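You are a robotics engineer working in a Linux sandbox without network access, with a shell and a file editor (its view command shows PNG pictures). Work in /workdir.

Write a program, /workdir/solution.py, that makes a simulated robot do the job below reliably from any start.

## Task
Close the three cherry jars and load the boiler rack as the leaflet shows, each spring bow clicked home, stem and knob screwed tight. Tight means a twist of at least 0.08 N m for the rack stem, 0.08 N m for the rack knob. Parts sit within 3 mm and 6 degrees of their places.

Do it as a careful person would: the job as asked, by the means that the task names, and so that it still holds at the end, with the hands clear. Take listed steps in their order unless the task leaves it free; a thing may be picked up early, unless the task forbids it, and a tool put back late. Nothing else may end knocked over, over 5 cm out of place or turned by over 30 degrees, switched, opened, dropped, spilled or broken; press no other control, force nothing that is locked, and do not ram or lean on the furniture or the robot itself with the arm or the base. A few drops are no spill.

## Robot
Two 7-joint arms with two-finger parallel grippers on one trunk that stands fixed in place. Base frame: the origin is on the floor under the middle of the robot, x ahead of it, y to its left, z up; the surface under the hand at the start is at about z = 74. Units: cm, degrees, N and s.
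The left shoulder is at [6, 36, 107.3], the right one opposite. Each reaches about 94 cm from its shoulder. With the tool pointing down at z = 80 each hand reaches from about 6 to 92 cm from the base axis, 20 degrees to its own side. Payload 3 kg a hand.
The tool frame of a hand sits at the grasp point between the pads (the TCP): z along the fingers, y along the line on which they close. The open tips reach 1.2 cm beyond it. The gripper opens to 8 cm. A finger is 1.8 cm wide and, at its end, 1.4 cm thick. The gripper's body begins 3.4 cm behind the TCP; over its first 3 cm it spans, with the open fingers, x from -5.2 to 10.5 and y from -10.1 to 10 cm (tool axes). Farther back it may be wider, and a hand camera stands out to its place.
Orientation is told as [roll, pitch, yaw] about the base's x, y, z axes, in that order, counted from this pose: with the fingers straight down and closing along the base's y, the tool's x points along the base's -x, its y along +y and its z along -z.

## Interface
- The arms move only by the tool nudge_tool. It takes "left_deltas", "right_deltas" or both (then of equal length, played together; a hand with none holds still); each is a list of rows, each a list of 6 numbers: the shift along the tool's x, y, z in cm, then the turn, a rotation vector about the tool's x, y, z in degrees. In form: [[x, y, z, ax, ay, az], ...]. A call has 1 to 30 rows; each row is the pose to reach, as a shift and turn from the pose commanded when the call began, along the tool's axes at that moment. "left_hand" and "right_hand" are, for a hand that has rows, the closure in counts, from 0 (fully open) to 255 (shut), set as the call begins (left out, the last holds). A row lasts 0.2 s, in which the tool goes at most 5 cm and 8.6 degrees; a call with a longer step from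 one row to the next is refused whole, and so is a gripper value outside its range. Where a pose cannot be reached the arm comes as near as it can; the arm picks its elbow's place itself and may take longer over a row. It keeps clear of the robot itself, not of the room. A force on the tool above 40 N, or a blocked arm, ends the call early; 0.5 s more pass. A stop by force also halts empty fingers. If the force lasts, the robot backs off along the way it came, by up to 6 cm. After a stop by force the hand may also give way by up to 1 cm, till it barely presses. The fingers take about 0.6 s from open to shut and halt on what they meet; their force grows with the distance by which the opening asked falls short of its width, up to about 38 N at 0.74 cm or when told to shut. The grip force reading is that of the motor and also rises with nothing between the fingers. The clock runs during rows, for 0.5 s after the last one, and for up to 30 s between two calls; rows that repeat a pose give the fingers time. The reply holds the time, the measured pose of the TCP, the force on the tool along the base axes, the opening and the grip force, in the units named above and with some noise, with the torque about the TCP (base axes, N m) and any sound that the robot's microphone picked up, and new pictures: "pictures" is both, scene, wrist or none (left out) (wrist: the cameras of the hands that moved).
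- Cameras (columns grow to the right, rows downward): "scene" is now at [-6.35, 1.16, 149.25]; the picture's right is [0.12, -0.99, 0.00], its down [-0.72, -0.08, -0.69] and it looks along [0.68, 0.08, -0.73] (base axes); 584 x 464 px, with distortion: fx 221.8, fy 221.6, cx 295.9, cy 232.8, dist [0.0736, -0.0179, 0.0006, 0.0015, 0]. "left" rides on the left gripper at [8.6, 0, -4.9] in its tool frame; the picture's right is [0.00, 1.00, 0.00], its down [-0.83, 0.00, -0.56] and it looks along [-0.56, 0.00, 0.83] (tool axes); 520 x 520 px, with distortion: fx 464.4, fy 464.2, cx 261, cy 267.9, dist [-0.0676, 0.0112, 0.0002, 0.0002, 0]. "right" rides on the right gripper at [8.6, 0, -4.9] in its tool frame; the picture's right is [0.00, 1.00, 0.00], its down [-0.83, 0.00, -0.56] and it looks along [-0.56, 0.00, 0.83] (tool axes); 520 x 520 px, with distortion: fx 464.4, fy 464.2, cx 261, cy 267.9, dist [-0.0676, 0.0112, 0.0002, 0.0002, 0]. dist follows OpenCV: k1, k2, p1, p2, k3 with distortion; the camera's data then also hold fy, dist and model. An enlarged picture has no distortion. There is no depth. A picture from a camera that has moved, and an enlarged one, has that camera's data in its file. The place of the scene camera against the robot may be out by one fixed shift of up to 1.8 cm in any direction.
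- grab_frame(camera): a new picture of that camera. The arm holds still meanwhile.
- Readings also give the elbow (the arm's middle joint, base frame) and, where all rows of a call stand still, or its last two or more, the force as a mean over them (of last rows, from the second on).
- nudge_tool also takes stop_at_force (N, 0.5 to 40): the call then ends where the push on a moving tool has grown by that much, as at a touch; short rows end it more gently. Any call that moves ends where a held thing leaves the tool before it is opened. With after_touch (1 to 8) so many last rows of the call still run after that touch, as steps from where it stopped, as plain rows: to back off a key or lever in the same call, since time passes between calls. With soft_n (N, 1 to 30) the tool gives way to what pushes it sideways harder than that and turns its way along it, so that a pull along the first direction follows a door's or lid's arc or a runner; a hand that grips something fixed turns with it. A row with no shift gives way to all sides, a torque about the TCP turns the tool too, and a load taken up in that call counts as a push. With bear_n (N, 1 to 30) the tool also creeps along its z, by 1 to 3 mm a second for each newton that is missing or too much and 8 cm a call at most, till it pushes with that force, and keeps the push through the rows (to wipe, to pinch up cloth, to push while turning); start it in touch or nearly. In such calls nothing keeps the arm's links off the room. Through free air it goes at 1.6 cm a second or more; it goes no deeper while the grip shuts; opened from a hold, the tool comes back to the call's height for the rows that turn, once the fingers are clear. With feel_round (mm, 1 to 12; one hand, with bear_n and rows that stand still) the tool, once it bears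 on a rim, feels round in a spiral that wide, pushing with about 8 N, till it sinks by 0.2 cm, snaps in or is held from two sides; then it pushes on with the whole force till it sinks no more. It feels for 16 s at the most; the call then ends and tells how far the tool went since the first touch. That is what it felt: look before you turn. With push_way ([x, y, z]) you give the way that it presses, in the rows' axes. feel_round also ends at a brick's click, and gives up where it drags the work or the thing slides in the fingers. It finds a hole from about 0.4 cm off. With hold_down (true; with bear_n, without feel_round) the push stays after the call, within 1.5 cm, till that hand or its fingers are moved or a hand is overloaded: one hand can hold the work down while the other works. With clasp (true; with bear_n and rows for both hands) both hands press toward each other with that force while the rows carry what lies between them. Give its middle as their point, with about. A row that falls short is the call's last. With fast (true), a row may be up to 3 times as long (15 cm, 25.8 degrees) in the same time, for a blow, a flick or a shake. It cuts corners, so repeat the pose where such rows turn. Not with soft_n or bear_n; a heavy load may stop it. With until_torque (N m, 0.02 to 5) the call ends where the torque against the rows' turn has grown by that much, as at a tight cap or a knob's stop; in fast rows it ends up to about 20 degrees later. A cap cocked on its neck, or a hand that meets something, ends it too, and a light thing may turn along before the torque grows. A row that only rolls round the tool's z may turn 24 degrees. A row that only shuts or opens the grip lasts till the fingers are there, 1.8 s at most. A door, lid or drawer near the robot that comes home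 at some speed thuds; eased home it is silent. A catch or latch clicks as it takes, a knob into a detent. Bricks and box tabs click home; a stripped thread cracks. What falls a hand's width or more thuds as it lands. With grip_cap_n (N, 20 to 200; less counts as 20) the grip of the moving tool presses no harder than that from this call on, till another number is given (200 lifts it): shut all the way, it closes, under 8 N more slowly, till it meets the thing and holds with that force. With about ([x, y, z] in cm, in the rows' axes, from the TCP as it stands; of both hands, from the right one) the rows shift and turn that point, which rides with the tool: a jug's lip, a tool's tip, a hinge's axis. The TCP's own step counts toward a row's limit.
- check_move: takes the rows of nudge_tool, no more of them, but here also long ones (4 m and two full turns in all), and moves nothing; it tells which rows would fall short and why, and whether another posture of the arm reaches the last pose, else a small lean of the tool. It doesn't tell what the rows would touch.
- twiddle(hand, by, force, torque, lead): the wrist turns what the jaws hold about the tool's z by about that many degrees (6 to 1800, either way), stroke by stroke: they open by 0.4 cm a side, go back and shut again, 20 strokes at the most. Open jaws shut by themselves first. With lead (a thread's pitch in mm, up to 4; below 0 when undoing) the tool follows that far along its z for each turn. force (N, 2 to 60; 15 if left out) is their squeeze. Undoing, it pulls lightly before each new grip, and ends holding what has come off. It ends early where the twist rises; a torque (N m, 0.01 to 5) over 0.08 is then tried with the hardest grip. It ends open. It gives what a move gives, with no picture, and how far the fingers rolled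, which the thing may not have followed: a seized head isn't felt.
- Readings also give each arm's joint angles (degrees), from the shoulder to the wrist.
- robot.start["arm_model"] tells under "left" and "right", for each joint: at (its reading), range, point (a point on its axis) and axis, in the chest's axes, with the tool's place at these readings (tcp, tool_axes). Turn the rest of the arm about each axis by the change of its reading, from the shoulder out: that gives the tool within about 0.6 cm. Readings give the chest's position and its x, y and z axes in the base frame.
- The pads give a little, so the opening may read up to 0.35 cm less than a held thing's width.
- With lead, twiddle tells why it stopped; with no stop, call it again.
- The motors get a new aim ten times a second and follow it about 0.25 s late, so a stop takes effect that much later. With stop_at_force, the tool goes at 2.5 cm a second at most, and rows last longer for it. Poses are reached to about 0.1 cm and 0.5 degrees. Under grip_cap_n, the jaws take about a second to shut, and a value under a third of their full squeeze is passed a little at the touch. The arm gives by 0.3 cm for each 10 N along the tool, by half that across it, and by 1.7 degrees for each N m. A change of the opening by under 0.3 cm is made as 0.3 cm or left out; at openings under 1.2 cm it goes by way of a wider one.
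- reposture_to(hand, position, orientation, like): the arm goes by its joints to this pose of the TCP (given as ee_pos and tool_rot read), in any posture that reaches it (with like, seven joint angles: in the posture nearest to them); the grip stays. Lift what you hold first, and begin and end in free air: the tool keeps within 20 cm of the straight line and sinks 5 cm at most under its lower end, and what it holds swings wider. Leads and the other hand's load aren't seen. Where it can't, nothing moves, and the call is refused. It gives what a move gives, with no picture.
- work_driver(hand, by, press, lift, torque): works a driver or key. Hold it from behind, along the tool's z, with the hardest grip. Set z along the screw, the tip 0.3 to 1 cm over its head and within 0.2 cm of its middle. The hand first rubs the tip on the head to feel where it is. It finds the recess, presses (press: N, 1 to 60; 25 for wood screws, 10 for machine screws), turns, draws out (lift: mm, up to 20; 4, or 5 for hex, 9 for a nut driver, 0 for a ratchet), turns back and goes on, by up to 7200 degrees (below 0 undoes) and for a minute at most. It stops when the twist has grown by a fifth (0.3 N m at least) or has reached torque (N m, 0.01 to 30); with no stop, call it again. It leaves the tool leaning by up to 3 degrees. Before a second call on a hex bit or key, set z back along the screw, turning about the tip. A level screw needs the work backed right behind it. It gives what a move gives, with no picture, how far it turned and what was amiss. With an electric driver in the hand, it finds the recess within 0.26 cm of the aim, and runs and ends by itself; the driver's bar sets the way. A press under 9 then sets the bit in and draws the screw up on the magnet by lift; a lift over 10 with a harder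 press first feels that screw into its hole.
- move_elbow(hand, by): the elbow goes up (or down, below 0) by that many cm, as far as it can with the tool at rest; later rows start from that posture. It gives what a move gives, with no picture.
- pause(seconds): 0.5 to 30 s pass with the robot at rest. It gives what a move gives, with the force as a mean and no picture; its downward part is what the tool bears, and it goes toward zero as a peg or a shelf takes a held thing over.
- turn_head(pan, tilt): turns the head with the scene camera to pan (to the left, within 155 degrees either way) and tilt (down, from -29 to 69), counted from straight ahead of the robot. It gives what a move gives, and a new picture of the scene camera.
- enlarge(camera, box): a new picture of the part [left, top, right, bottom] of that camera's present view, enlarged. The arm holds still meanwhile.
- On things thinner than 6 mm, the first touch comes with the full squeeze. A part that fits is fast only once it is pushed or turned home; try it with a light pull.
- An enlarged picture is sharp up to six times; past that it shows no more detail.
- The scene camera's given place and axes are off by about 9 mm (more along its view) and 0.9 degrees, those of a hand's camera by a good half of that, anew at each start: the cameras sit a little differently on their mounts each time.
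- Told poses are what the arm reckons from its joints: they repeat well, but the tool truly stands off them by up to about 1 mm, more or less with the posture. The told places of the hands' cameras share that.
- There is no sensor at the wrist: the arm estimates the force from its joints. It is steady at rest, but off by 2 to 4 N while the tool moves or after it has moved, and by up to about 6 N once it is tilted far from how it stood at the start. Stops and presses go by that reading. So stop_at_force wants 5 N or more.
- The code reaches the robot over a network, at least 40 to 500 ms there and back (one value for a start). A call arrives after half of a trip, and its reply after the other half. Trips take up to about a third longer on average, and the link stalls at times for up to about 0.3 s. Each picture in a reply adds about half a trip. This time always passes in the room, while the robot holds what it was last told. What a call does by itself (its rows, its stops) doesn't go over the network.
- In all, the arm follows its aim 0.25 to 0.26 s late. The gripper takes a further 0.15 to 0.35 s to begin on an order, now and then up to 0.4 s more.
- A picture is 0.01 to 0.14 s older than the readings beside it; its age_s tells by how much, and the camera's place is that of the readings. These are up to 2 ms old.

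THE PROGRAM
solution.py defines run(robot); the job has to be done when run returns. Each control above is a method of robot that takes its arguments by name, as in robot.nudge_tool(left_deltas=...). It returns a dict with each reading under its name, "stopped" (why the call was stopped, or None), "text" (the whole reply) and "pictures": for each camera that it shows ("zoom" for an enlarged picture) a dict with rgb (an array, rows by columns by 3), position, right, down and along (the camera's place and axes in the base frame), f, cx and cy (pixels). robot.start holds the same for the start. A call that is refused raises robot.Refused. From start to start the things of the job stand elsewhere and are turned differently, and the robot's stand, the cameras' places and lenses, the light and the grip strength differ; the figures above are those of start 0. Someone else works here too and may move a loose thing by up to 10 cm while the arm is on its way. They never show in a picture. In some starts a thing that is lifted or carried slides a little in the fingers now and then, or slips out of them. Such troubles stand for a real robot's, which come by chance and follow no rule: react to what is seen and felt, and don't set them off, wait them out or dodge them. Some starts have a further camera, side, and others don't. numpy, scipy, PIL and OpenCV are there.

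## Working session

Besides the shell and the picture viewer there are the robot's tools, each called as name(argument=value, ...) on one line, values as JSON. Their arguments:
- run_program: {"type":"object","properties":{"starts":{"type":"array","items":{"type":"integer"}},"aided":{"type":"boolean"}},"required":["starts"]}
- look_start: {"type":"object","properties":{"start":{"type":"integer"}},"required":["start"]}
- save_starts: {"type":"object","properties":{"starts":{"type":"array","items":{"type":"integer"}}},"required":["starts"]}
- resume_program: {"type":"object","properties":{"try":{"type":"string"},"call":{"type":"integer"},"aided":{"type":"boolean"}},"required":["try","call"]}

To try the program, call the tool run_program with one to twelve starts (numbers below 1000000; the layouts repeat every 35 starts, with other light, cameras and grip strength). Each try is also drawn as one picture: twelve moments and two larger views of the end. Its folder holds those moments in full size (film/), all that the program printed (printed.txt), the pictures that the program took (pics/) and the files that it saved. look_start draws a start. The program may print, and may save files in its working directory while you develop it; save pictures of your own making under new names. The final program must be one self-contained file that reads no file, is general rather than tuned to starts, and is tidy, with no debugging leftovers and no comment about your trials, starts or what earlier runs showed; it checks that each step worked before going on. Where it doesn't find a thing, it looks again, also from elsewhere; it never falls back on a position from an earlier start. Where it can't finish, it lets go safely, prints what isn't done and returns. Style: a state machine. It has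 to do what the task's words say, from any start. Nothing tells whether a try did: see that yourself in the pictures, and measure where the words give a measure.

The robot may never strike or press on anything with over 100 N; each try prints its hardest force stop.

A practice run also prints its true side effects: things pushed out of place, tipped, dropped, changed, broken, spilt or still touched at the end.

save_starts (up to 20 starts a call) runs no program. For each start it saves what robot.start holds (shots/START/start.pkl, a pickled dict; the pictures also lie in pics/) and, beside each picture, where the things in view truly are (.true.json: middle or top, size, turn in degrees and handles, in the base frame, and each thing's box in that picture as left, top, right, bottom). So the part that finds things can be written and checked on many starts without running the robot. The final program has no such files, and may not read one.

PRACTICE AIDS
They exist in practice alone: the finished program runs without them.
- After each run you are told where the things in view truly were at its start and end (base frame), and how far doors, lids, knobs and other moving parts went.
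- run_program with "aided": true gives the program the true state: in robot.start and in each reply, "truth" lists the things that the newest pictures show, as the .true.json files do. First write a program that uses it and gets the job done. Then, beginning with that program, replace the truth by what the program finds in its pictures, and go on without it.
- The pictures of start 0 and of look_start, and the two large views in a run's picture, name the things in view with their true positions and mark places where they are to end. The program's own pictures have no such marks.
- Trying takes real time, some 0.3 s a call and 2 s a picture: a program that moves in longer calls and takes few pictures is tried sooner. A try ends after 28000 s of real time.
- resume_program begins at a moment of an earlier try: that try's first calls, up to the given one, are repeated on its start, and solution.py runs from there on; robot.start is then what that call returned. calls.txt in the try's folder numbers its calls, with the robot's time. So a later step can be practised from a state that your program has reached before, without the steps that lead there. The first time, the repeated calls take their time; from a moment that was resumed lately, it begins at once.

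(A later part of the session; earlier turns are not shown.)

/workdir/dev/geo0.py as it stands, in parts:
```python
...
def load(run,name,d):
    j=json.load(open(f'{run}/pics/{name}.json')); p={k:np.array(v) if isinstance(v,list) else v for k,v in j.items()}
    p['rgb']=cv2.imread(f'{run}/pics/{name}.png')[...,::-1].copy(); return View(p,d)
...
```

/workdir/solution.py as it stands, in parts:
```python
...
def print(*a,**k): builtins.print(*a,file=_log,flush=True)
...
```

```bash
cd /workdir; cat dev/lib0.py; echo ------; cat dev/mont.py; echo -----; cat dev/cal0.py
```

```text
import numpy as np, cv2, pickle
from scipy.spatial.transform import Rotation as Rot
np.set_printoptions(precision=2,suppress=True,linewidth=170)
R0=np.diag([-1.,1,-1])
def rot(rpy): return Rot.from_euler('xyz',rpy,degrees=True).as_matrix()@R0
def rv(v): return Rot.from_rotvec(v,degrees=True).as_matrix()
def logr(R): return Rot.from_matrix(R).as_rotvec(degrees=True)
CAMP=np.array([8.6,0,-4.9]); CAMA=np.array([-0.5627,0,0.8266])
def project(pic,P):
    d=np.asarray(P,float)-pic['position']
    x=d@pic['right']/(d@pic['along']); y=d@pic['down']/(d@pic['along'])
    if 'dist' in pic:
        k1,k2,p1,p2,k3=pic['dist']; r2=x*x+y*y; g=1+k1*r2+k2*r2*r2
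        x,y=x*g+2*p1*x*y+p2*(r2+2*x*x),y*g+p1*(r2+2*y*y)+2*p2*x*y
    return np.array([pic['cx']+pic['f']*x,pic['cy']+pic.get('fy',pic['f'])*y])
import builtins
_log=open('log.txt','w')
def print(*a,**k): builtins.print(*a,file=_log,flush=True)
def cnt(w): return int(np.clip(round(255*(1-w/8)),0,255))
class A:
    def __init__(s,robot):
        s.r=robot; s.last=robot.start; s.cmd={h:s.pose(h) for h in ('left','right')}; s.sc=None
    def pose(s,h): return np.array(s.last[h+'_ee_pos']),rot(s.last[h+'_tool_rot'])
    def sync(s,h): s.cmd[h]=s.pose(h)
    def rep(s,h,tag=''):
        L=s.last
        extra={k:v for k,v in L.items() if 'mean force' not in k and not k.startswith('stopped') and k not in ('stopped','text','t','truth','pictures','chest position','chest axes','head pan, tilt') and not any(k.endswith(e) for e in ('ee_pos','tool_rot','ft_force','wrist_torque','_width','finger_force','joint angles','_elbow',"z of"))}
        print(f"[{s.r._n}] {tag} {h} t={L['t']} p={L[h+'_ee_pos']} r={L[h+'_tool_rot']} F={L[h+'_ft_force']} T={L[h+'_wrist_torque']} w={L[h+'_width']} g={L[h+'_finger_force']} stop={(L['stopped'] or '')[:110]} {extra or ''}")
    def go(s,h,p,rpy=None,step=4.5,astep=8,hold=1,w=None,tag='',quiet=False,**k):
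        R1=s.cmd[h][1] if rpy is None else rot(rpy) if len(np.shape(rpy))==1 else rpy
        if w is not None: k[h+'_hand']=cnt(w)
        p=np.array(p,float)
        for it in range(9):
            p0,Rr=s.cmd[h]
            d=Rr.T@(p-p0); wv=logr(Rr.T@R1)
            n=int(max(np.ceil(np.linalg.norm(d)/step),np.ceil(np.linalg.norm(wv)/astep),1))
            m=min(n,30-hold)
            rows=[list(np.r_[d,wv]*(i+1)/n) for i in range(m)]
            rows+=[rows[-1]]*hold
            s.last=s.r.nudge_tool(**{h+'_deltas':rows},**k)
            s.cmd[h]=(p0+Rr@np.array(rows[-1][:3]),Rr@rv(rows[-1][3:]))
            if s.last['stopped'] or 'bear_n' in k or any('out of reach' in q for q in s.last): s.sync(h); break
            if n==m: break
        if not quiet: s.rep(h,tag)
    def by(s,h,d,**k): s.go(h,s.cmd[h][0]+d,**k)
    def grip(s,h,w,**k):
        s.last=s.r.nudge_tool(**{h+'_deltas':[[0]*6]*3,h+'_hand':cnt(w)},**k); s.rep(h,f'grip {w}')
    def zoom(s,cam,P,size):
        if cam=='scene':
            if s.sc is None: s.sc=s.r.grab_frame(camera=cam)['pictures'][cam]
            pic=s.sc
        else:
            p,R=s.pose(cam); pic=dict(position=p+R@CAMP,right=R[:,1],along=R@CAMA,down=R@np.array([-0.8266,0,-0.5627]),f=464.4,cx=261,cy=267.9,dist=[-0.0676,0.0112,0,0,0])
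        c=project(pic,P); d=(np.array(P)-pic['position'])@pic['along']; h=size/2*pic['f']/d
        H,W=(464,584) if cam=='scene' else (520,520)
        b=[max(0,c[0]-h),max(0,c[1]-h),min(W,c[0]+h),min(H,c[1]+h)]
        r=s.r.enlarge(camera=cam,box=[int(round(v)) for v in b]); s.tr=r.get('truth'); print(f'[{s.r._n}] zoom',cam); return r
    def view(s,h,P,dist,rpy,size):
        R=rot(rpy); p=np.array(P)-R@CAMA*dist-R@CAMP
        s.go(h,p,rpy,quiet=True); return s.zoom(h,P,size)
    def truth(s,name,cam='scene'):
        r=s.r.grab_frame(camera=cam)
        for t in r['truth']:
            if name in t['name']: print('   ',t)
U=lambda d:np.array([np.cos(np.radians(d)),np.sin(np.radians(d))])
------
import sys,cv2,numpy as np,glob,os
def mont(files,out,cols=3,size=520,rot=False):
    ims=[]
    for f in files:
        im=cv2.imread(f) if isinstance(f,str) else f
        if rot: im=im[::-1,::-1]
        s=size/max(im.shape[:2]); im=cv2.resize(im,None,fx=s,fy=s,interpolation=cv2.INTER_AREA if s<1 else cv2.INTER_CUBIC)
        c=np.zeros((size,size,3),np.uint8); c[:im.shape[0],:im.shape[1]]=im[:size,:size]
        if isinstance(f,str): cv2.putText(c,os.path.basename(f)[:-4],(3,14),0,0.45,(0,255,255),1)
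        ims.append(c)
    while len(ims)%cols: ims.append(np.zeros_like(ims[0]))
    cv2.imwrite(out,np.vstack([np.hstack(ims[i:i+cols]) for i in range(0,len(ims),cols)]))
if __name__=='__main__':
    a=sys.argv[1:]
    mont(a[4:],a[0],int(a[1]),int(a[2]),bool(int(a[3])))
-----
import pickle,sys,cv2,numpy as np,time
from scipy.spatial.transform import Rotation as Rot
from scipy.optimize import least_squares
np.set_printoptions(precision=3,suppress=True,linewidth=170)
class View:
    def __init__(s,p,d=np.zeros(6)):
        s.pic=p; s.rgb=p['rgb']; s.f=p['f']; s.c=np.array([p['cx'],p['cy']]); s.set(d)
    def set(s,d):
        R=np.array([s.pic['right'],s.pic['down'],s.pic['along']]).T
        u,_,v=np.linalg.svd(R); R=u@v
        s.p=s.pic['position']+R@d[:3]; s.R=R@Rot.from_rotvec(d[3:6],degrees=True).as_matrix()
    def proj(s,P):
        q=(np.asarray(P)-s.p)@s.R; return s.c+s.f*q[...,:2]/q[...,2:]
    def ray(s,uv):
        q=(np.asarray(uv)-s.c)/s.f; q=np.concatenate([q,np.ones_like(q[...,:1])],-1)@s.R.T
        return q/np.linalg.norm(q,axis=-1,keepdims=True)
    def at(s,uv,z):
        r=s.ray(uv); return s.p+r*((z-s.p[2])/r[...,2:])
    def ortho(s,c,z,half,res):
        g=(np.arange(int(2*half*res))+.0)/res-half
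        X,Y=np.meshgrid(c[0]+g,c[1]+g); uv=s.proj(np.dstack([X,Y,np.full_like(X,z)])).astype(np.float32)
        H,W=s.rgb.shape[:2]
        ok=(uv[...,0]>1)&(uv[...,0]<W-2)&(uv[...,1]>1)&(uv[...,1]<H-2)
        return cv2.remap(s.rgb,uv[...,0],uv[...,1],cv2.INTER_LINEAR,borderMode=cv2.BORDER_REPLICATE),ok,np.dstack([X,Y,np.full_like(X,z)])
def calib(pics,c,verbose=False):
    V=[View(p) for p in pics]; d=np.zeros(6); res=14; half=22; z=74.
    for it,S in enumerate((22,6,3)):
        for v in V: v.set(d)
        O=[]
        for v in V:
            im,ok,G=v.ortho(c,z,half,res)
            g=np.log(im.astype(np.float32).mean(2)+5); g=cv2.GaussianBlur(g,(0,0),1.0)-cv2.GaussianBlur(g,(0,0),7)
            wood=(im[...,0]>1.25*im[...,2].astype(float))
            O.append((g,cv2.erode((ok&wood).astype(np.uint8),np.ones((9,9)))))
        r=24; obs=[]; N=O[0][0].shape[0]
        for i in range(len(V)):
          for j in range(i+1,len(V)):
            for y in range(r+S,N-r-S,r):
              for x in range(r+S,N-r-S,r):
                if not(O[i][1][y-r:y+r,x-r:x+r].all() and O[j][1][y-r:y+r,x-r:x+r].all()): continue
                t=O[i][0][y-r:y+r+1,x-r:x+r+1]; m=cv2.matchTemplate(O[j][0][y-r-S:y+r+S+1,x-r-S:x+r+S+1],t,cv2.TM_CCOEFF_NORMED)
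                b,a=np.unravel_index(m.argmax(),m.shape)
                if m[b,a]<0.75 or min(a,b)==0 or max(a,b)==2*S: continue
                q=m[b-1:b+2,a-1:a+2]; Hs=-np.array([[q[1,0]-2*q[1,1]+q[1,2],(q[0,0]+q[2,2]-q[0,2]-q[2,0])/4],[(q[0,0]+q[2,2]-q[0,2]-q[2,0])/4,q[0,1]-2*q[1,1]+q[2,1]]])
                w,U=np.linalg.eigh(Hs)
                if w[0]<=1e-4: continue
                sh=np.array([a-S,b-S])+np.linalg.solve(Hs,[(q[1,2]-q[1,0])/2,(q[2,1]-q[0,1])/2])
                P=G[y,x]; Q=P+np.r_[sh/res,0]
                obs.append((i,j,V[i].proj(P),V[j].proj(Q),(U*np.sqrt(w/w[1])).T))
        I,J,A,B,W=[np.array(k) for k in zip(*obs)]
        def f(x):
            PA=np.zeros((len(I),3));PB=PA.copy()
            for k,v in enumerate(V):
                v.set(x[:6]); PA[I==k]=v.at(A[I==k],x[6]); PB[J==k]=v.at(B[J==k],x[6])
            return np.r_[np.einsum('nij,nj->ni',W,(PA-PB)[:,:2]).ravel()/0.03,x[:6]/1.0]
        s=least_squares(f,np.r_[d,z],loss='soft_l1'); s=least_squares(f,s.x,loss='cauchy'); d=s.x[:6]; z=s.x[6]
        if verbose or it==2: print(len(obs),s.x,np.median(np.abs(s.fun))*0.03)
    for v in V: v.set(d)
    return V,d,z
if __name__=='__main__':
  for s in (0,4,9,12,15,18):
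    o=pickle.load(open(f'runs/007_start{s}/survey.pkl','rb')); T=o['truth']
    rack=[t for t in T if t['name']=='boiler rack'][0]['centre']
    ring=np.mean([t['centre'] for t in T if t['name']=='rubber ring'],0)
    for h,c in (('left',rack),('right',ring)):
        t=time.time(); V,d,z=calib(o[h],c); o[h+'_d']=d
    pickle.dump(o,open(f'dev/survey{s}.pkl','wb'))
  print(time.time()-t)
```

View /workdir/start0/pics/000_scene.png

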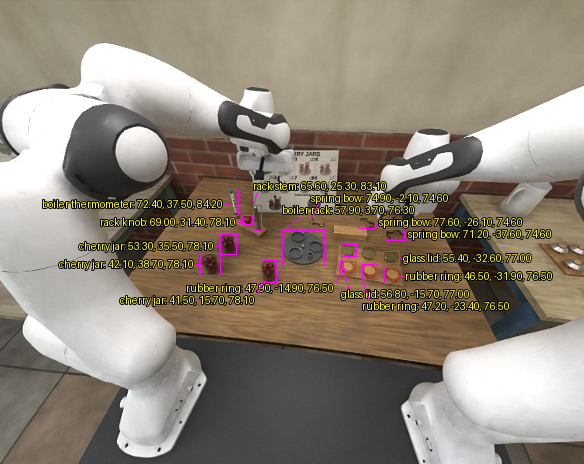

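```bash
cd /workdir; cat solution.py; ls runs; ls runs/004_start0/pics | head -50; python3 -c "
import json;print(json.dumps(json.load(open('shots/0/pics/000_scene.true.json')))[:3000])"
```

```text
import numpy as np, cv2, pickle
from scipy.spatial.transform import Rotation as Rot
np.set_printoptions(precision=2,suppress=True,linewidth=170)
R0=np.diag([-1.,1,-1])
def rot(rpy): return Rot.from_euler('xyz',rpy,degrees=True).as_matrix()@R0
def rv(v): return Rot.from_rotvec(v,degrees=True).as_matrix()
def logr(R): return Rot.from_matrix(R).as_rotvec(degrees=True)
CAMP=np.array([8.6,0,-4.9]); CAMA=np.array([-0.5627,0,0.8266])
def project(pic,P):
    d=np.asarray(P,float)-pic['position']
    x=d@pic['right']/(d@pic['along']); y=d@pic['down']/(d@pic['along'])
    if 'dist' in pic:
        k1,k2,p1,p2,k3=pic['dist']; r2=x*x+y*y; g=1+k1*r2+k2*r2*r2
        x,y=x*g+2*p1*x*y+p2*(r2+2*x*x),y*g+p1*(r2+2*y*y)+2*p2*x*y
    return np.array([pic['cx']+pic['f']*x,pic['cy']+pic.get('fy',pic['f'])*y])
import builtins
_log=open('log.txt','w')
def print(*a,**k): builtins.print(*a,file=_log,flush=True)
def cnt(w): return int(np.clip(round(255*(1-w/8)),0,255))
class A:
    def __init__(s,robot):
        s.r=robot; s.last=robot.start; s.cmd={h:s.pose(h) for h in ('left','right')}; s.sc=None
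    def pose(s,h): return np.array(s.last[h+'_ee_pos']),rot(s.last[h+'_tool_rot'])
    def sync(s,h): s.cmd[h]=s.pose(h)
    def rep(s,h,tag=''):
        L=s.last
        extra={k:v for k,v in L.items() if 'mean force' not in k and not k.startswith('stopped') and k not in ('stopped','text','t','truth','pictures','chest position','chest axes','head pan, tilt') and not any(k.endswith(e) for e in ('ee_pos','tool_rot','ft_force','wrist_torque','_width','finger_force','joint angles','_elbow',"z of"))}
        print(f"[{s.r._n}] {tag} {h} t={L['t']} p={L[h+'_ee_pos']} r={L[h+'_tool_rot']} F={L[h+'_ft_force']} T={L[h+'_wrist_torque']} w={L[h+'_width']} g={L[h+'_finger_force']} stop={(L['stopped'] or '')[:110]} {extra or ''}")
    def go(s,h,p,rpy=None,step=4.5,astep=8,hold=1,w=None,tag='',quiet=False,**k):
        R1=s.cmd[h][1] if rpy is None else rot(rpy) if len(np.shape(rpy))==1 else rpy
        if w is not None: k[h+'_hand']=cnt(w)
        p=np.array(p,float)
        for it in range(9):
            p0,Rr=s.cmd[h]
            d=Rr.T@(p-p0); wv=logr(Rr.T@R1)
            n=int(max(np.ceil(np.linalg.norm(d)/step),np.ceil(np.linalg.norm(wv)/astep),1))
            m=min(n,30-hold)
            rows=[list(np.r_[d,wv]*(i+1)/n) for i in range(m)]
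            rows+=[rows[-1]]*hold
            s.last=s.r.nudge_tool(**{h+'_deltas':rows},**k)
            s.cmd[h]=(p0+Rr@np.array(rows[-1][:3]),Rr@rv(rows[-1][3:]))
            if s.last['stopped'] or 'bear_n' in k or any('out of reach' in q for q in s.last): s.sync(h); break
            if n==m: break
        if not quiet: s.rep(h,tag)
    def by(s,h,d,**k): s.go(h,s.cmd[h][0]+d,**k)
    def grip(s,h,w,**k):
        s.last=s.r.nudge_tool(**{h+'_deltas':[[0]*6]*3,h+'_hand':cnt(w)},**k); s.rep(h,f'grip {w}')
    def zoom(s,cam,P,size):
        if cam=='scene':
            if s.sc is None: s.sc=s.r.grab_frame(camera=cam)['pictures'][cam]
            pic=s.sc
        else:
            p,R=s.pose(cam); pic=dict(position=p+R@CAMP,right=R[:,1],along=R@CAMA,down=R@np.array([-0.8266,0,-0.5627]),f=464.4,cx=261,cy=267.9,dist=[-0.0676,0.0112,0,0,0])
        c=project(pic,P); d=(np.array(P)-pic['position'])@pic['along']; h=size/2*pic['f']/d
        H,W=(464,584) if cam=='scene' else (520,520)
        b=[max(0,c[0]-h),max(0,c[1]-h),min(W,c[0]+h),min(H,c[1]+h)]
        r=s.r.enlarge(camera=cam,box=[int(round(v)) for v in b]); s.tr=r.get('truth'); print(f'[{s.r._n}] zoom',cam); return r
    def view(s,h,P,dist,rpy,size):
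        R=rot(rpy); p=np.array(P)-R@CAMA*dist-R@CAMP
        s.go(h,p,rpy,quiet=True); return s.zoom(h,P,size)
    def truth(s,name,cam='scene'):
        r=s.r.grab_frame(camera=cam)
        for t in r['truth']:
            if name in t['name']: print('   ',t)
U=lambda d:np.array([np.cos(np.radians(d)),np.sin(np.radians(d))])
S={'left':np.array([6,36.]),'right':np.array([6,-36.])}
def az(h,p): return np.degrees(np.arctan2(p[1]-S[h][1],p[0]-S[h][0]))
def ok(h,p): return 35<np.linalg.norm(np.array(p[:2])-S[h])<78
class W:
    def __init__(s,a): s.a=a; s.T=[]; s.up(a.r.start['truth'],'start')
    def up(s,T,tag,held=None):
        for i,t in enumerate(T):
            same=[k for k in s.T if k['name']==t['name']]
            N=3 if t['name'] in('cherry jar','rubber ring','glass lid','spring bow') else 1
            d=[np.linalg.norm(np.subtract(k['centre'],t['centre'])) for k in same]
            if d and min(d)<0.25: continue
            others=[u for u in T if u['name']==t['name']]
            free=[k for k in same if min(np.linalg.norm(np.subtract(k['centre'],u['centre'])) for u in others)>=0.25]
            if len(same)<N and (held is None or held['name']!=t['name']): s.T.append(dict(t)); continue
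            if not free: continue
            k=held if any(held is f for f in free) else min(free,key=lambda k:np.linalg.norm(np.subtract(k['centre'],t['centre'])))
            if k is not held: print('  MOVED',tag,t['name'],k['centre'],k['yaw'],'->',t['centre'],t['yaw'],t['tilt'])
            k.update(t)
    def see(s,h,tag,held=None):
        r=s.a.r.grab_frame(camera=h); s.up(r['truth'],tag,held)
        if held is not None: print('   held',tag,np.array(held['centre'])-s.a.pose(h)[0],held['tilt'],s.a.last[h+'_width'])
def run(robot):
    import traceback
    try: run1(robot)
    except Exception: print(traceback.format_exc())
def run1(robot):
    a=A(robot); w=W(a)
    a.go('right',[35,-55,105],[0,0,-30],quiet=True); a.go('left',[35,55,105],[0,0,30],quiet=True); w.see('scene','park')
    rack=[t for t in w.T if t['name']=='boiler rack'][0]
    done=[]
    for name,h,zg,zp,op in (('cherry jar','left',79.7,80.9,7.8),('glass lid','right',77.8,84.0,7.4)):
        n=0
        for t in [t for t in w.T if t['name']==name]:
            slot=lambda:np.array(rack['centre'][:2])+5.55*U(rack['yaw']+90+120*n)
            if not ok(h,t['centre']) or not ok(h,slot()) or (h=='right' and n>=len(done)): print('skip',name); continue
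            for i in range(3):
                c=t['centre'][:2]; a.by(h,[0,0,max(0,96-a.cmd[h][0][2])],quiet=True); a.go(h,[*c,96],[0,0,az(h,c)],w=op,quiet=True); w.see(h,'over')
                if np.allclose(c,t['centre'][:2],atol=.2):
                    a.go(h,[*c,zg+6],quiet=True); w.see(h,'hover')
                    if np.allclose(c,t['centre'][:2],atol=.2): break
            a.go(h,[*c,zg],step=.5,stop_at_force=8,quiet=True); w.see(h,'down')
            if a.last['stopped']: a.rep(h,'down'); a.by(h,[0,0,15],quiet=True); continue
            a.grip(h,0); w.see(h,'grip',t); lost=False
            for tag in ('lift','carry','lower'):
                q=slot()
                if tag=='lift': a.go(h,[*c,99.5 if h=='left' else 89],quiet=True)
                elif tag=='carry': a.go(h,[*q,99.5 if h=='left' else 89],[0,0,az(h,q)],quiet=True)
                else: a.go(h,[*q,zp+2.5],quiet=True)
                if a.last['stopped'] or 'heard' in a.last: a.rep(h,tag); lost=True
                w.see(h,tag,t)
                if lost: break
            if lost:
                a.last=robot.pause(seconds=2); a.rep(h,'after'); w.see(h,'after',t); w.see('scene','after'); print('   LOST',t); a.by(h,[0,0,10],quiet=True); continue
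            off=np.array(t['centre'][:2])-a.pose(h)[0][:2]
            a.go(h,[*(slot()-off),zp+2.5],quiet=True); a.go(h,[*(slot()-off),zp-1.5],step=.25,stop_at_force=7,tag='seat'); a.go(h,a.cmd[h][0],w=7,hold=3,quiet=True); a.by(h,[0,0,8],quiet=True); w.see(h,'released',t); n+=1
            if h=='left': done.append(t)
        a.by(h,[0,0,10],quiet=True); a.go(h,[35,55 if h=='left' else -55,105],[0,0,30 if h=='left' else -30],quiet=True)
002_start1
003_start0
004_start0
005_start0
006_start0
007_start0
007_start12
007_start15
007_start18
007_start4
007_start9
008_start0
008_start18
008_start9
009_start0
010_start0
011_start0
012_start0
013_start0
014_start0
015_start0
016_start0
017_start0
018_start1
018_start10
018_start11
018_start12
018_start2
018_start3
018_start4
018_start5
018_start6
018_start7
018_start8
018_start9
019_start1
020_start10
020_start2
020_start3
020_start4
020_start5
020_start6
020_start7
020_start8
020_start9
000_left.json
000_left.png
000_right.json
000_right.png
000_scene.json
000_scene.png
003_zoom.json
003_zoom.png
004_zoom.json
004_zoom.png
005_zoom.json
005_zoom.png
006_zoom.json
006_zoom.png
007_zoom.json
007_zoom.png
008_zoom.json
008_zoom.png
009_zoom.json
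009_zoom.png
010_zoom.json
010_zoom.png
011_zoom.json
011_zoom.png
012_zoom.json
012_zoom.png
016_left.json
016_left.png
017_zoom.json
017_zoom.png
019_left.json
019_left.png
020_zoom.json
020_zoom.png
021_left.json
021_left.png
022_zoom.json
022_zoom.png
025_left.json
025_left.png
026_zoom.json
026_zoom.png
028_left.json
028_left.png
029_zoom.json
029_zoom.png
032_left.json
032_left.png
033_zoom.json
033_zoom.png
{"time_s": 0.0, "things": [{"name": "boiler rack", "centre": [57.9, 3.7, 76.3], "size": [18.4, 18.4, 4.7], "yaw": 179.0, "tilt": 0, "foot_top_z": [74.0, 78.7], "box": [282, 230, 324, 265]}, {"name": "cherry jar", "centre": [42.1, 38.7, 78.1], "size": [5.8, 5.8, 8.2], "yaw": -177.0, "tilt": 0, "foot_top_z": [74.0, 82.2], "box": [200, 253, 220, 275]}, {"name": "rubber ring", "centre": [47.9, -14.9, 76.5], "size": [6.8, 5.8, 0.2], "yaw": 175.0, "tilt": 0, "foot_top_z": [76.4, 76.6], "box": [340, 261, 355, 275]}, {"name": "glass lid", "centre": [56.8, -15.7, 77.0], "size": [5.8, 5.8, 1.2], "yaw": -95.0, "tilt": 0, "foot_top_z": [76.4, 77.6], "box": [341, 244, 356, 256]}, {"name": "cherry jar", "centre": [41.5, 15.7, 78.1], "size": [5.8, 5.8, 8.2], "yaw": -62.0, "tilt": 0, "foot_top_z": [74.0, 82.2], "box": [261, 260, 276, 282]}, {"name": "rubber ring", "centre": [47.2, -23.4, 76.5], "size": [6.8, 5.8, 0.2], "yaw": 175.0, "tilt": 0, "foot_top_z": [76.4, 76.6], "box": [362, 264, 377, 279]}, {"name": "glass lid", "centre": [56.1, -24.1, 77.0], "size": [5.8, 5.8, 1.2], "yaw": -95.0, "tilt": 0, "foot_top_z": [76.4, 77.6]}, {"name": "cherry jar", "centre": [53.3, 35.5, 78.1], "size": [5.8, 5.8, 8.2], "yaw": -82.0, "tilt": 0, "foot_top_z": [74.0, 82.2], "box": [220, 234, 236, 254]}, {"name": "rubber ring", "centre": [46.5, -31.9, 76.5], "size": [6.8, 5.8, 0.2], "yaw": 175.0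, "tilt": 0, "foot_top_z": [76.4, 76.6], "box": [384, 267, 401, 283]}, {"name": "glass lid", "centre": [55.4, -32.6, 77.0], "size": [5.8, 5.8, 1.2], "yaw": -95.0, "tilt": 0, "foot_top_z": [76.4, 77.6], "box": [383, 251, 399, 263]}, {"name": "boiler thermometer", "centre": [72.4, 37.5, 84.2], "size": [1.5, 1.5, 16.4], "yaw": -119.0, "tilt": 0, "foot_top_z": [76.0, 92.4], "box": [229, 189, 238, 215]}, {"name": "spring bow", "centre": [71.2, -37.6, 74.6], "size": [6.9, 1.2, 4.2], "yaw": 117.0, "tilt": 90, "foot_top_z": [74.0, 75.2], "box": [385, 229, 404, 240]}, {"name": "spring bow", "centre": [74.9, -2.1, 74.6], "size": [6.9, 1.2, 4.2], "yaw": -107.0, "tilt": 90, "foot_top_z": [74.0, 75.2], "box": [311, 217, 325, 227]}, {"name": "spring bow", "centre": [77.6, -26.1, 74.6], "size": [6.9, 1.2, 4.2], "yaw": 42.0, "tilt": 90, "foot_top_z": [74.0, 75.2], "box": [359, 217, 375, 228]}, {"name": "rack stem", "centre": [65.6, 25.3, 83.1], "size": [1.9, 1.9, 14.2], "yaw": -119.0, "tilt": 0, "foot_top_z": [76.0, 90.2], "box": [253, 205, 261, 230]}, {"name": "rack knob", "centre": [69.0, 31.4, 78.1], "size": [4.0, 4.0, 4.2], "yaw": -119.0, "tilt": 0, "foot_top_z": [76.0, 80.2], "box": [242, 215, 252, 224]}]}
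```

```bash
cd /workdir; python3 dev/mont.py /tmp/m.png 4 400 0 $(ls runs/004_start0/pics/*.png | head -16)
```

```text
(no output)
```

View /tmp/m.png

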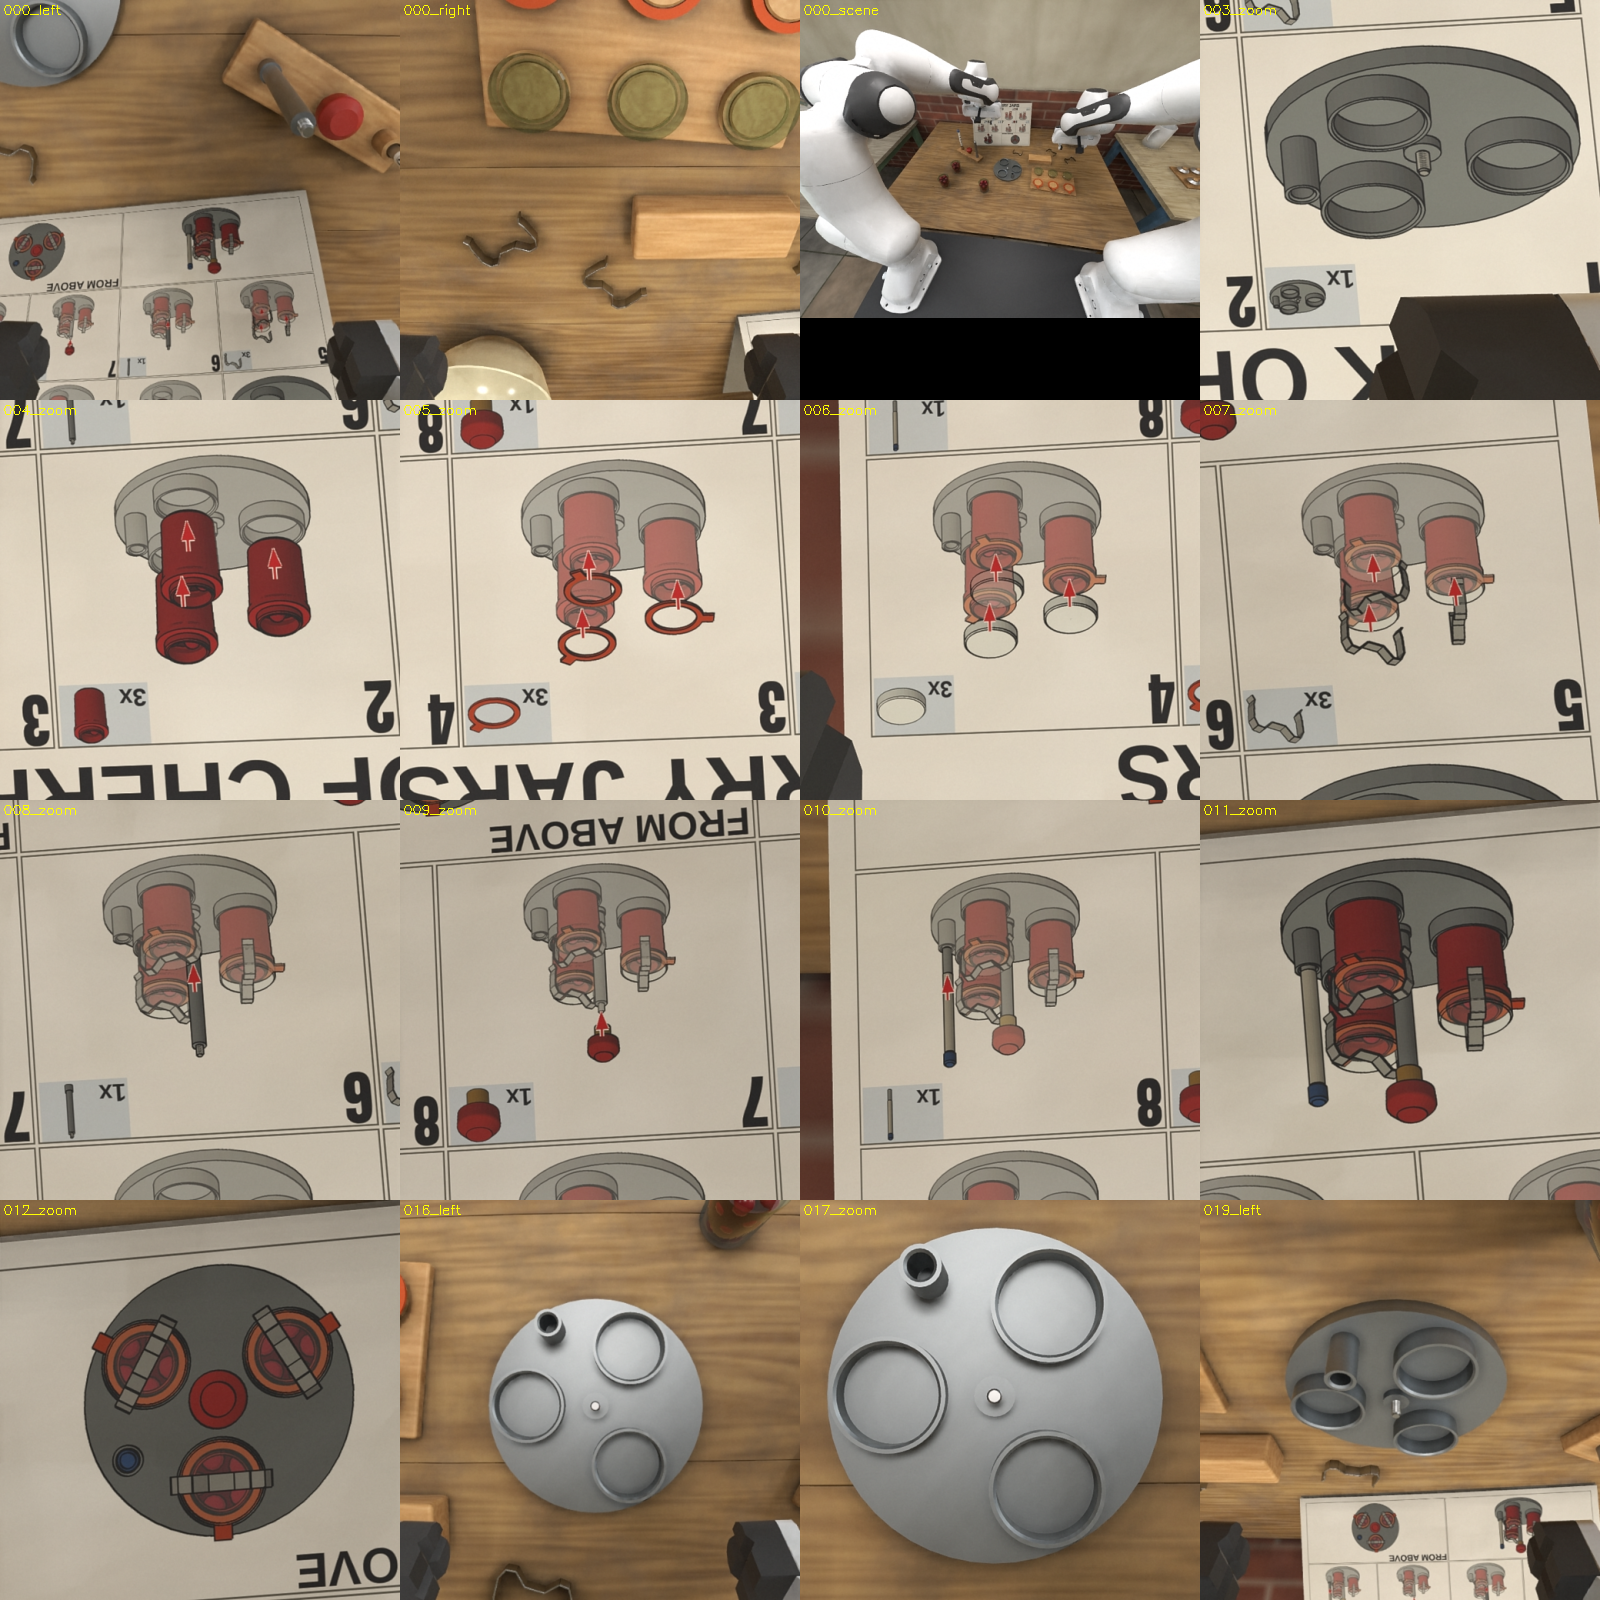

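```bash
cd /workdir; ls runs/004_start0/pics/*zoom.png | tail -n +12 | wc -l; python3 dev/mont.py /tmp/m.png 5 320 0 $(ls runs/004_start0/pics/*zoom.png | tail -n +12 | head -20); for r in 011 014 015 017; do ls runs/${r}_start0/pics/*.png | wc -l; done; python3 dev/mont.py /tmp/m2.png 5 320 0 $(ls runs/011_start0/pics/*.png | tail -10) $(ls runs/014_start0/pics/*.png | tail -5) $(ls runs/017_start0/pics/*.png | tail -5)
```

```text
16
48
31
19
42
```

View /tmp/m.png

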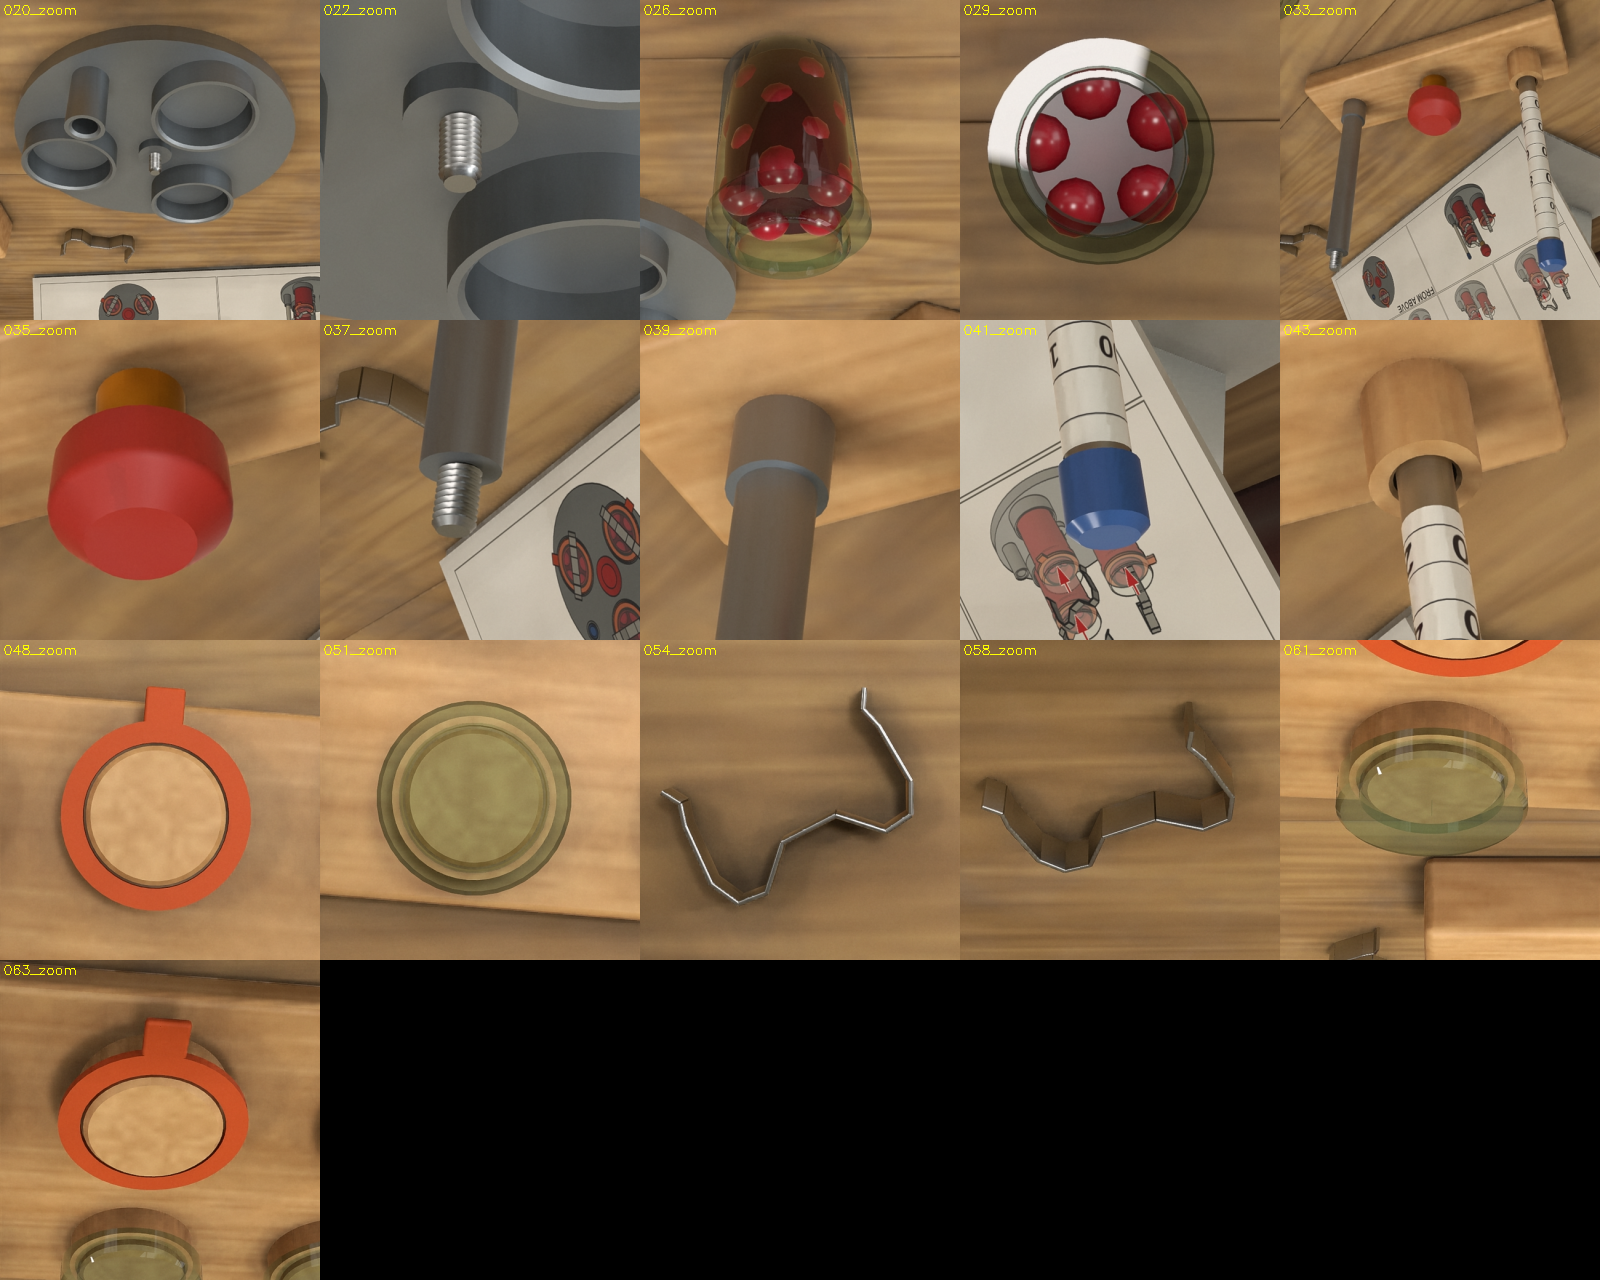

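View /tmp/m2.png

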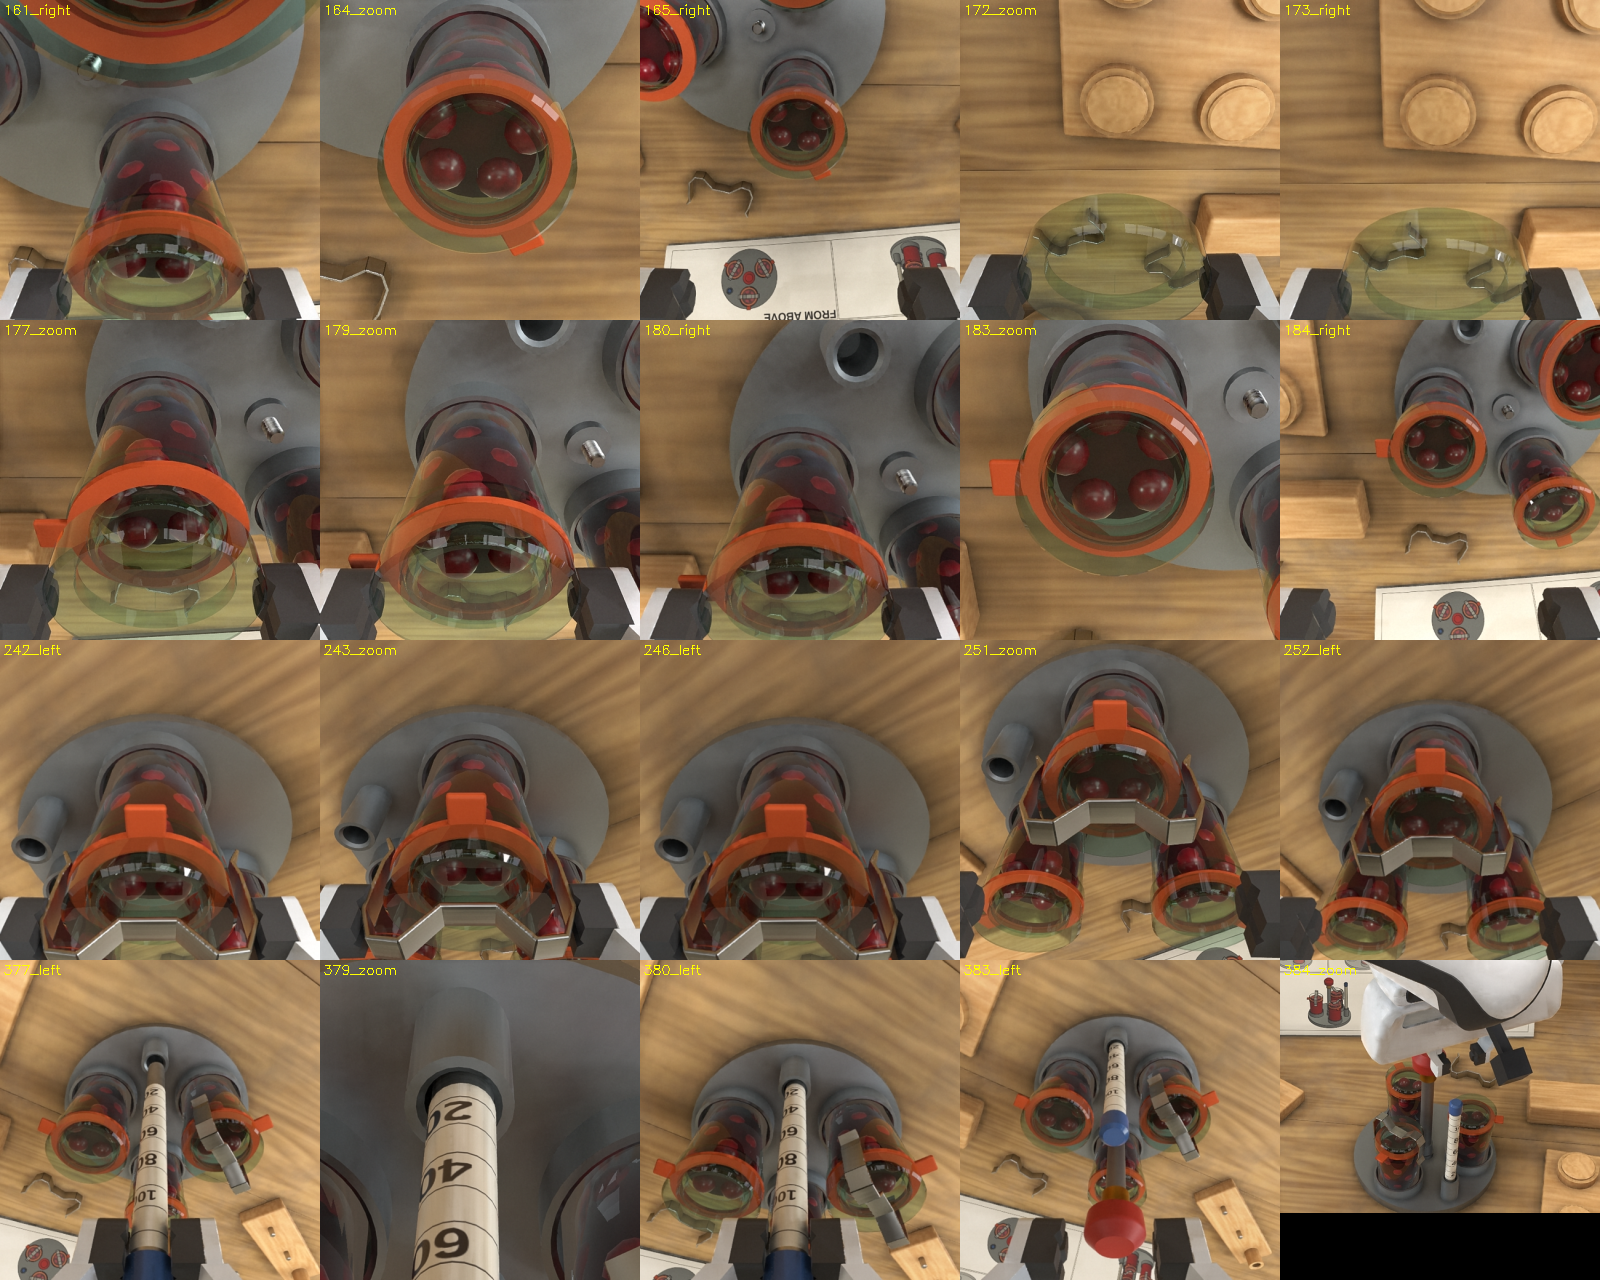

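```bash
cd /workdir; python3 - <<'E'
import cv2,numpy as np,sys
sys.path.insert(0,'dev')
from mont import mont
ims=[]
for s in range(20):
    im=cv2.imread(f'shots/{s}/pics/000_scene.png')[90:380,130:470]
    cv2.putText(im,str(s),(3,14),0,0.5,(0,255,255),1); ims.append(im)
cv2.imwrite('/tmp/m.png',np.vstack([np.hstack(ims[i:i+5]) for i in range(0,20,5)]))
E
```

```text
(no output)
```

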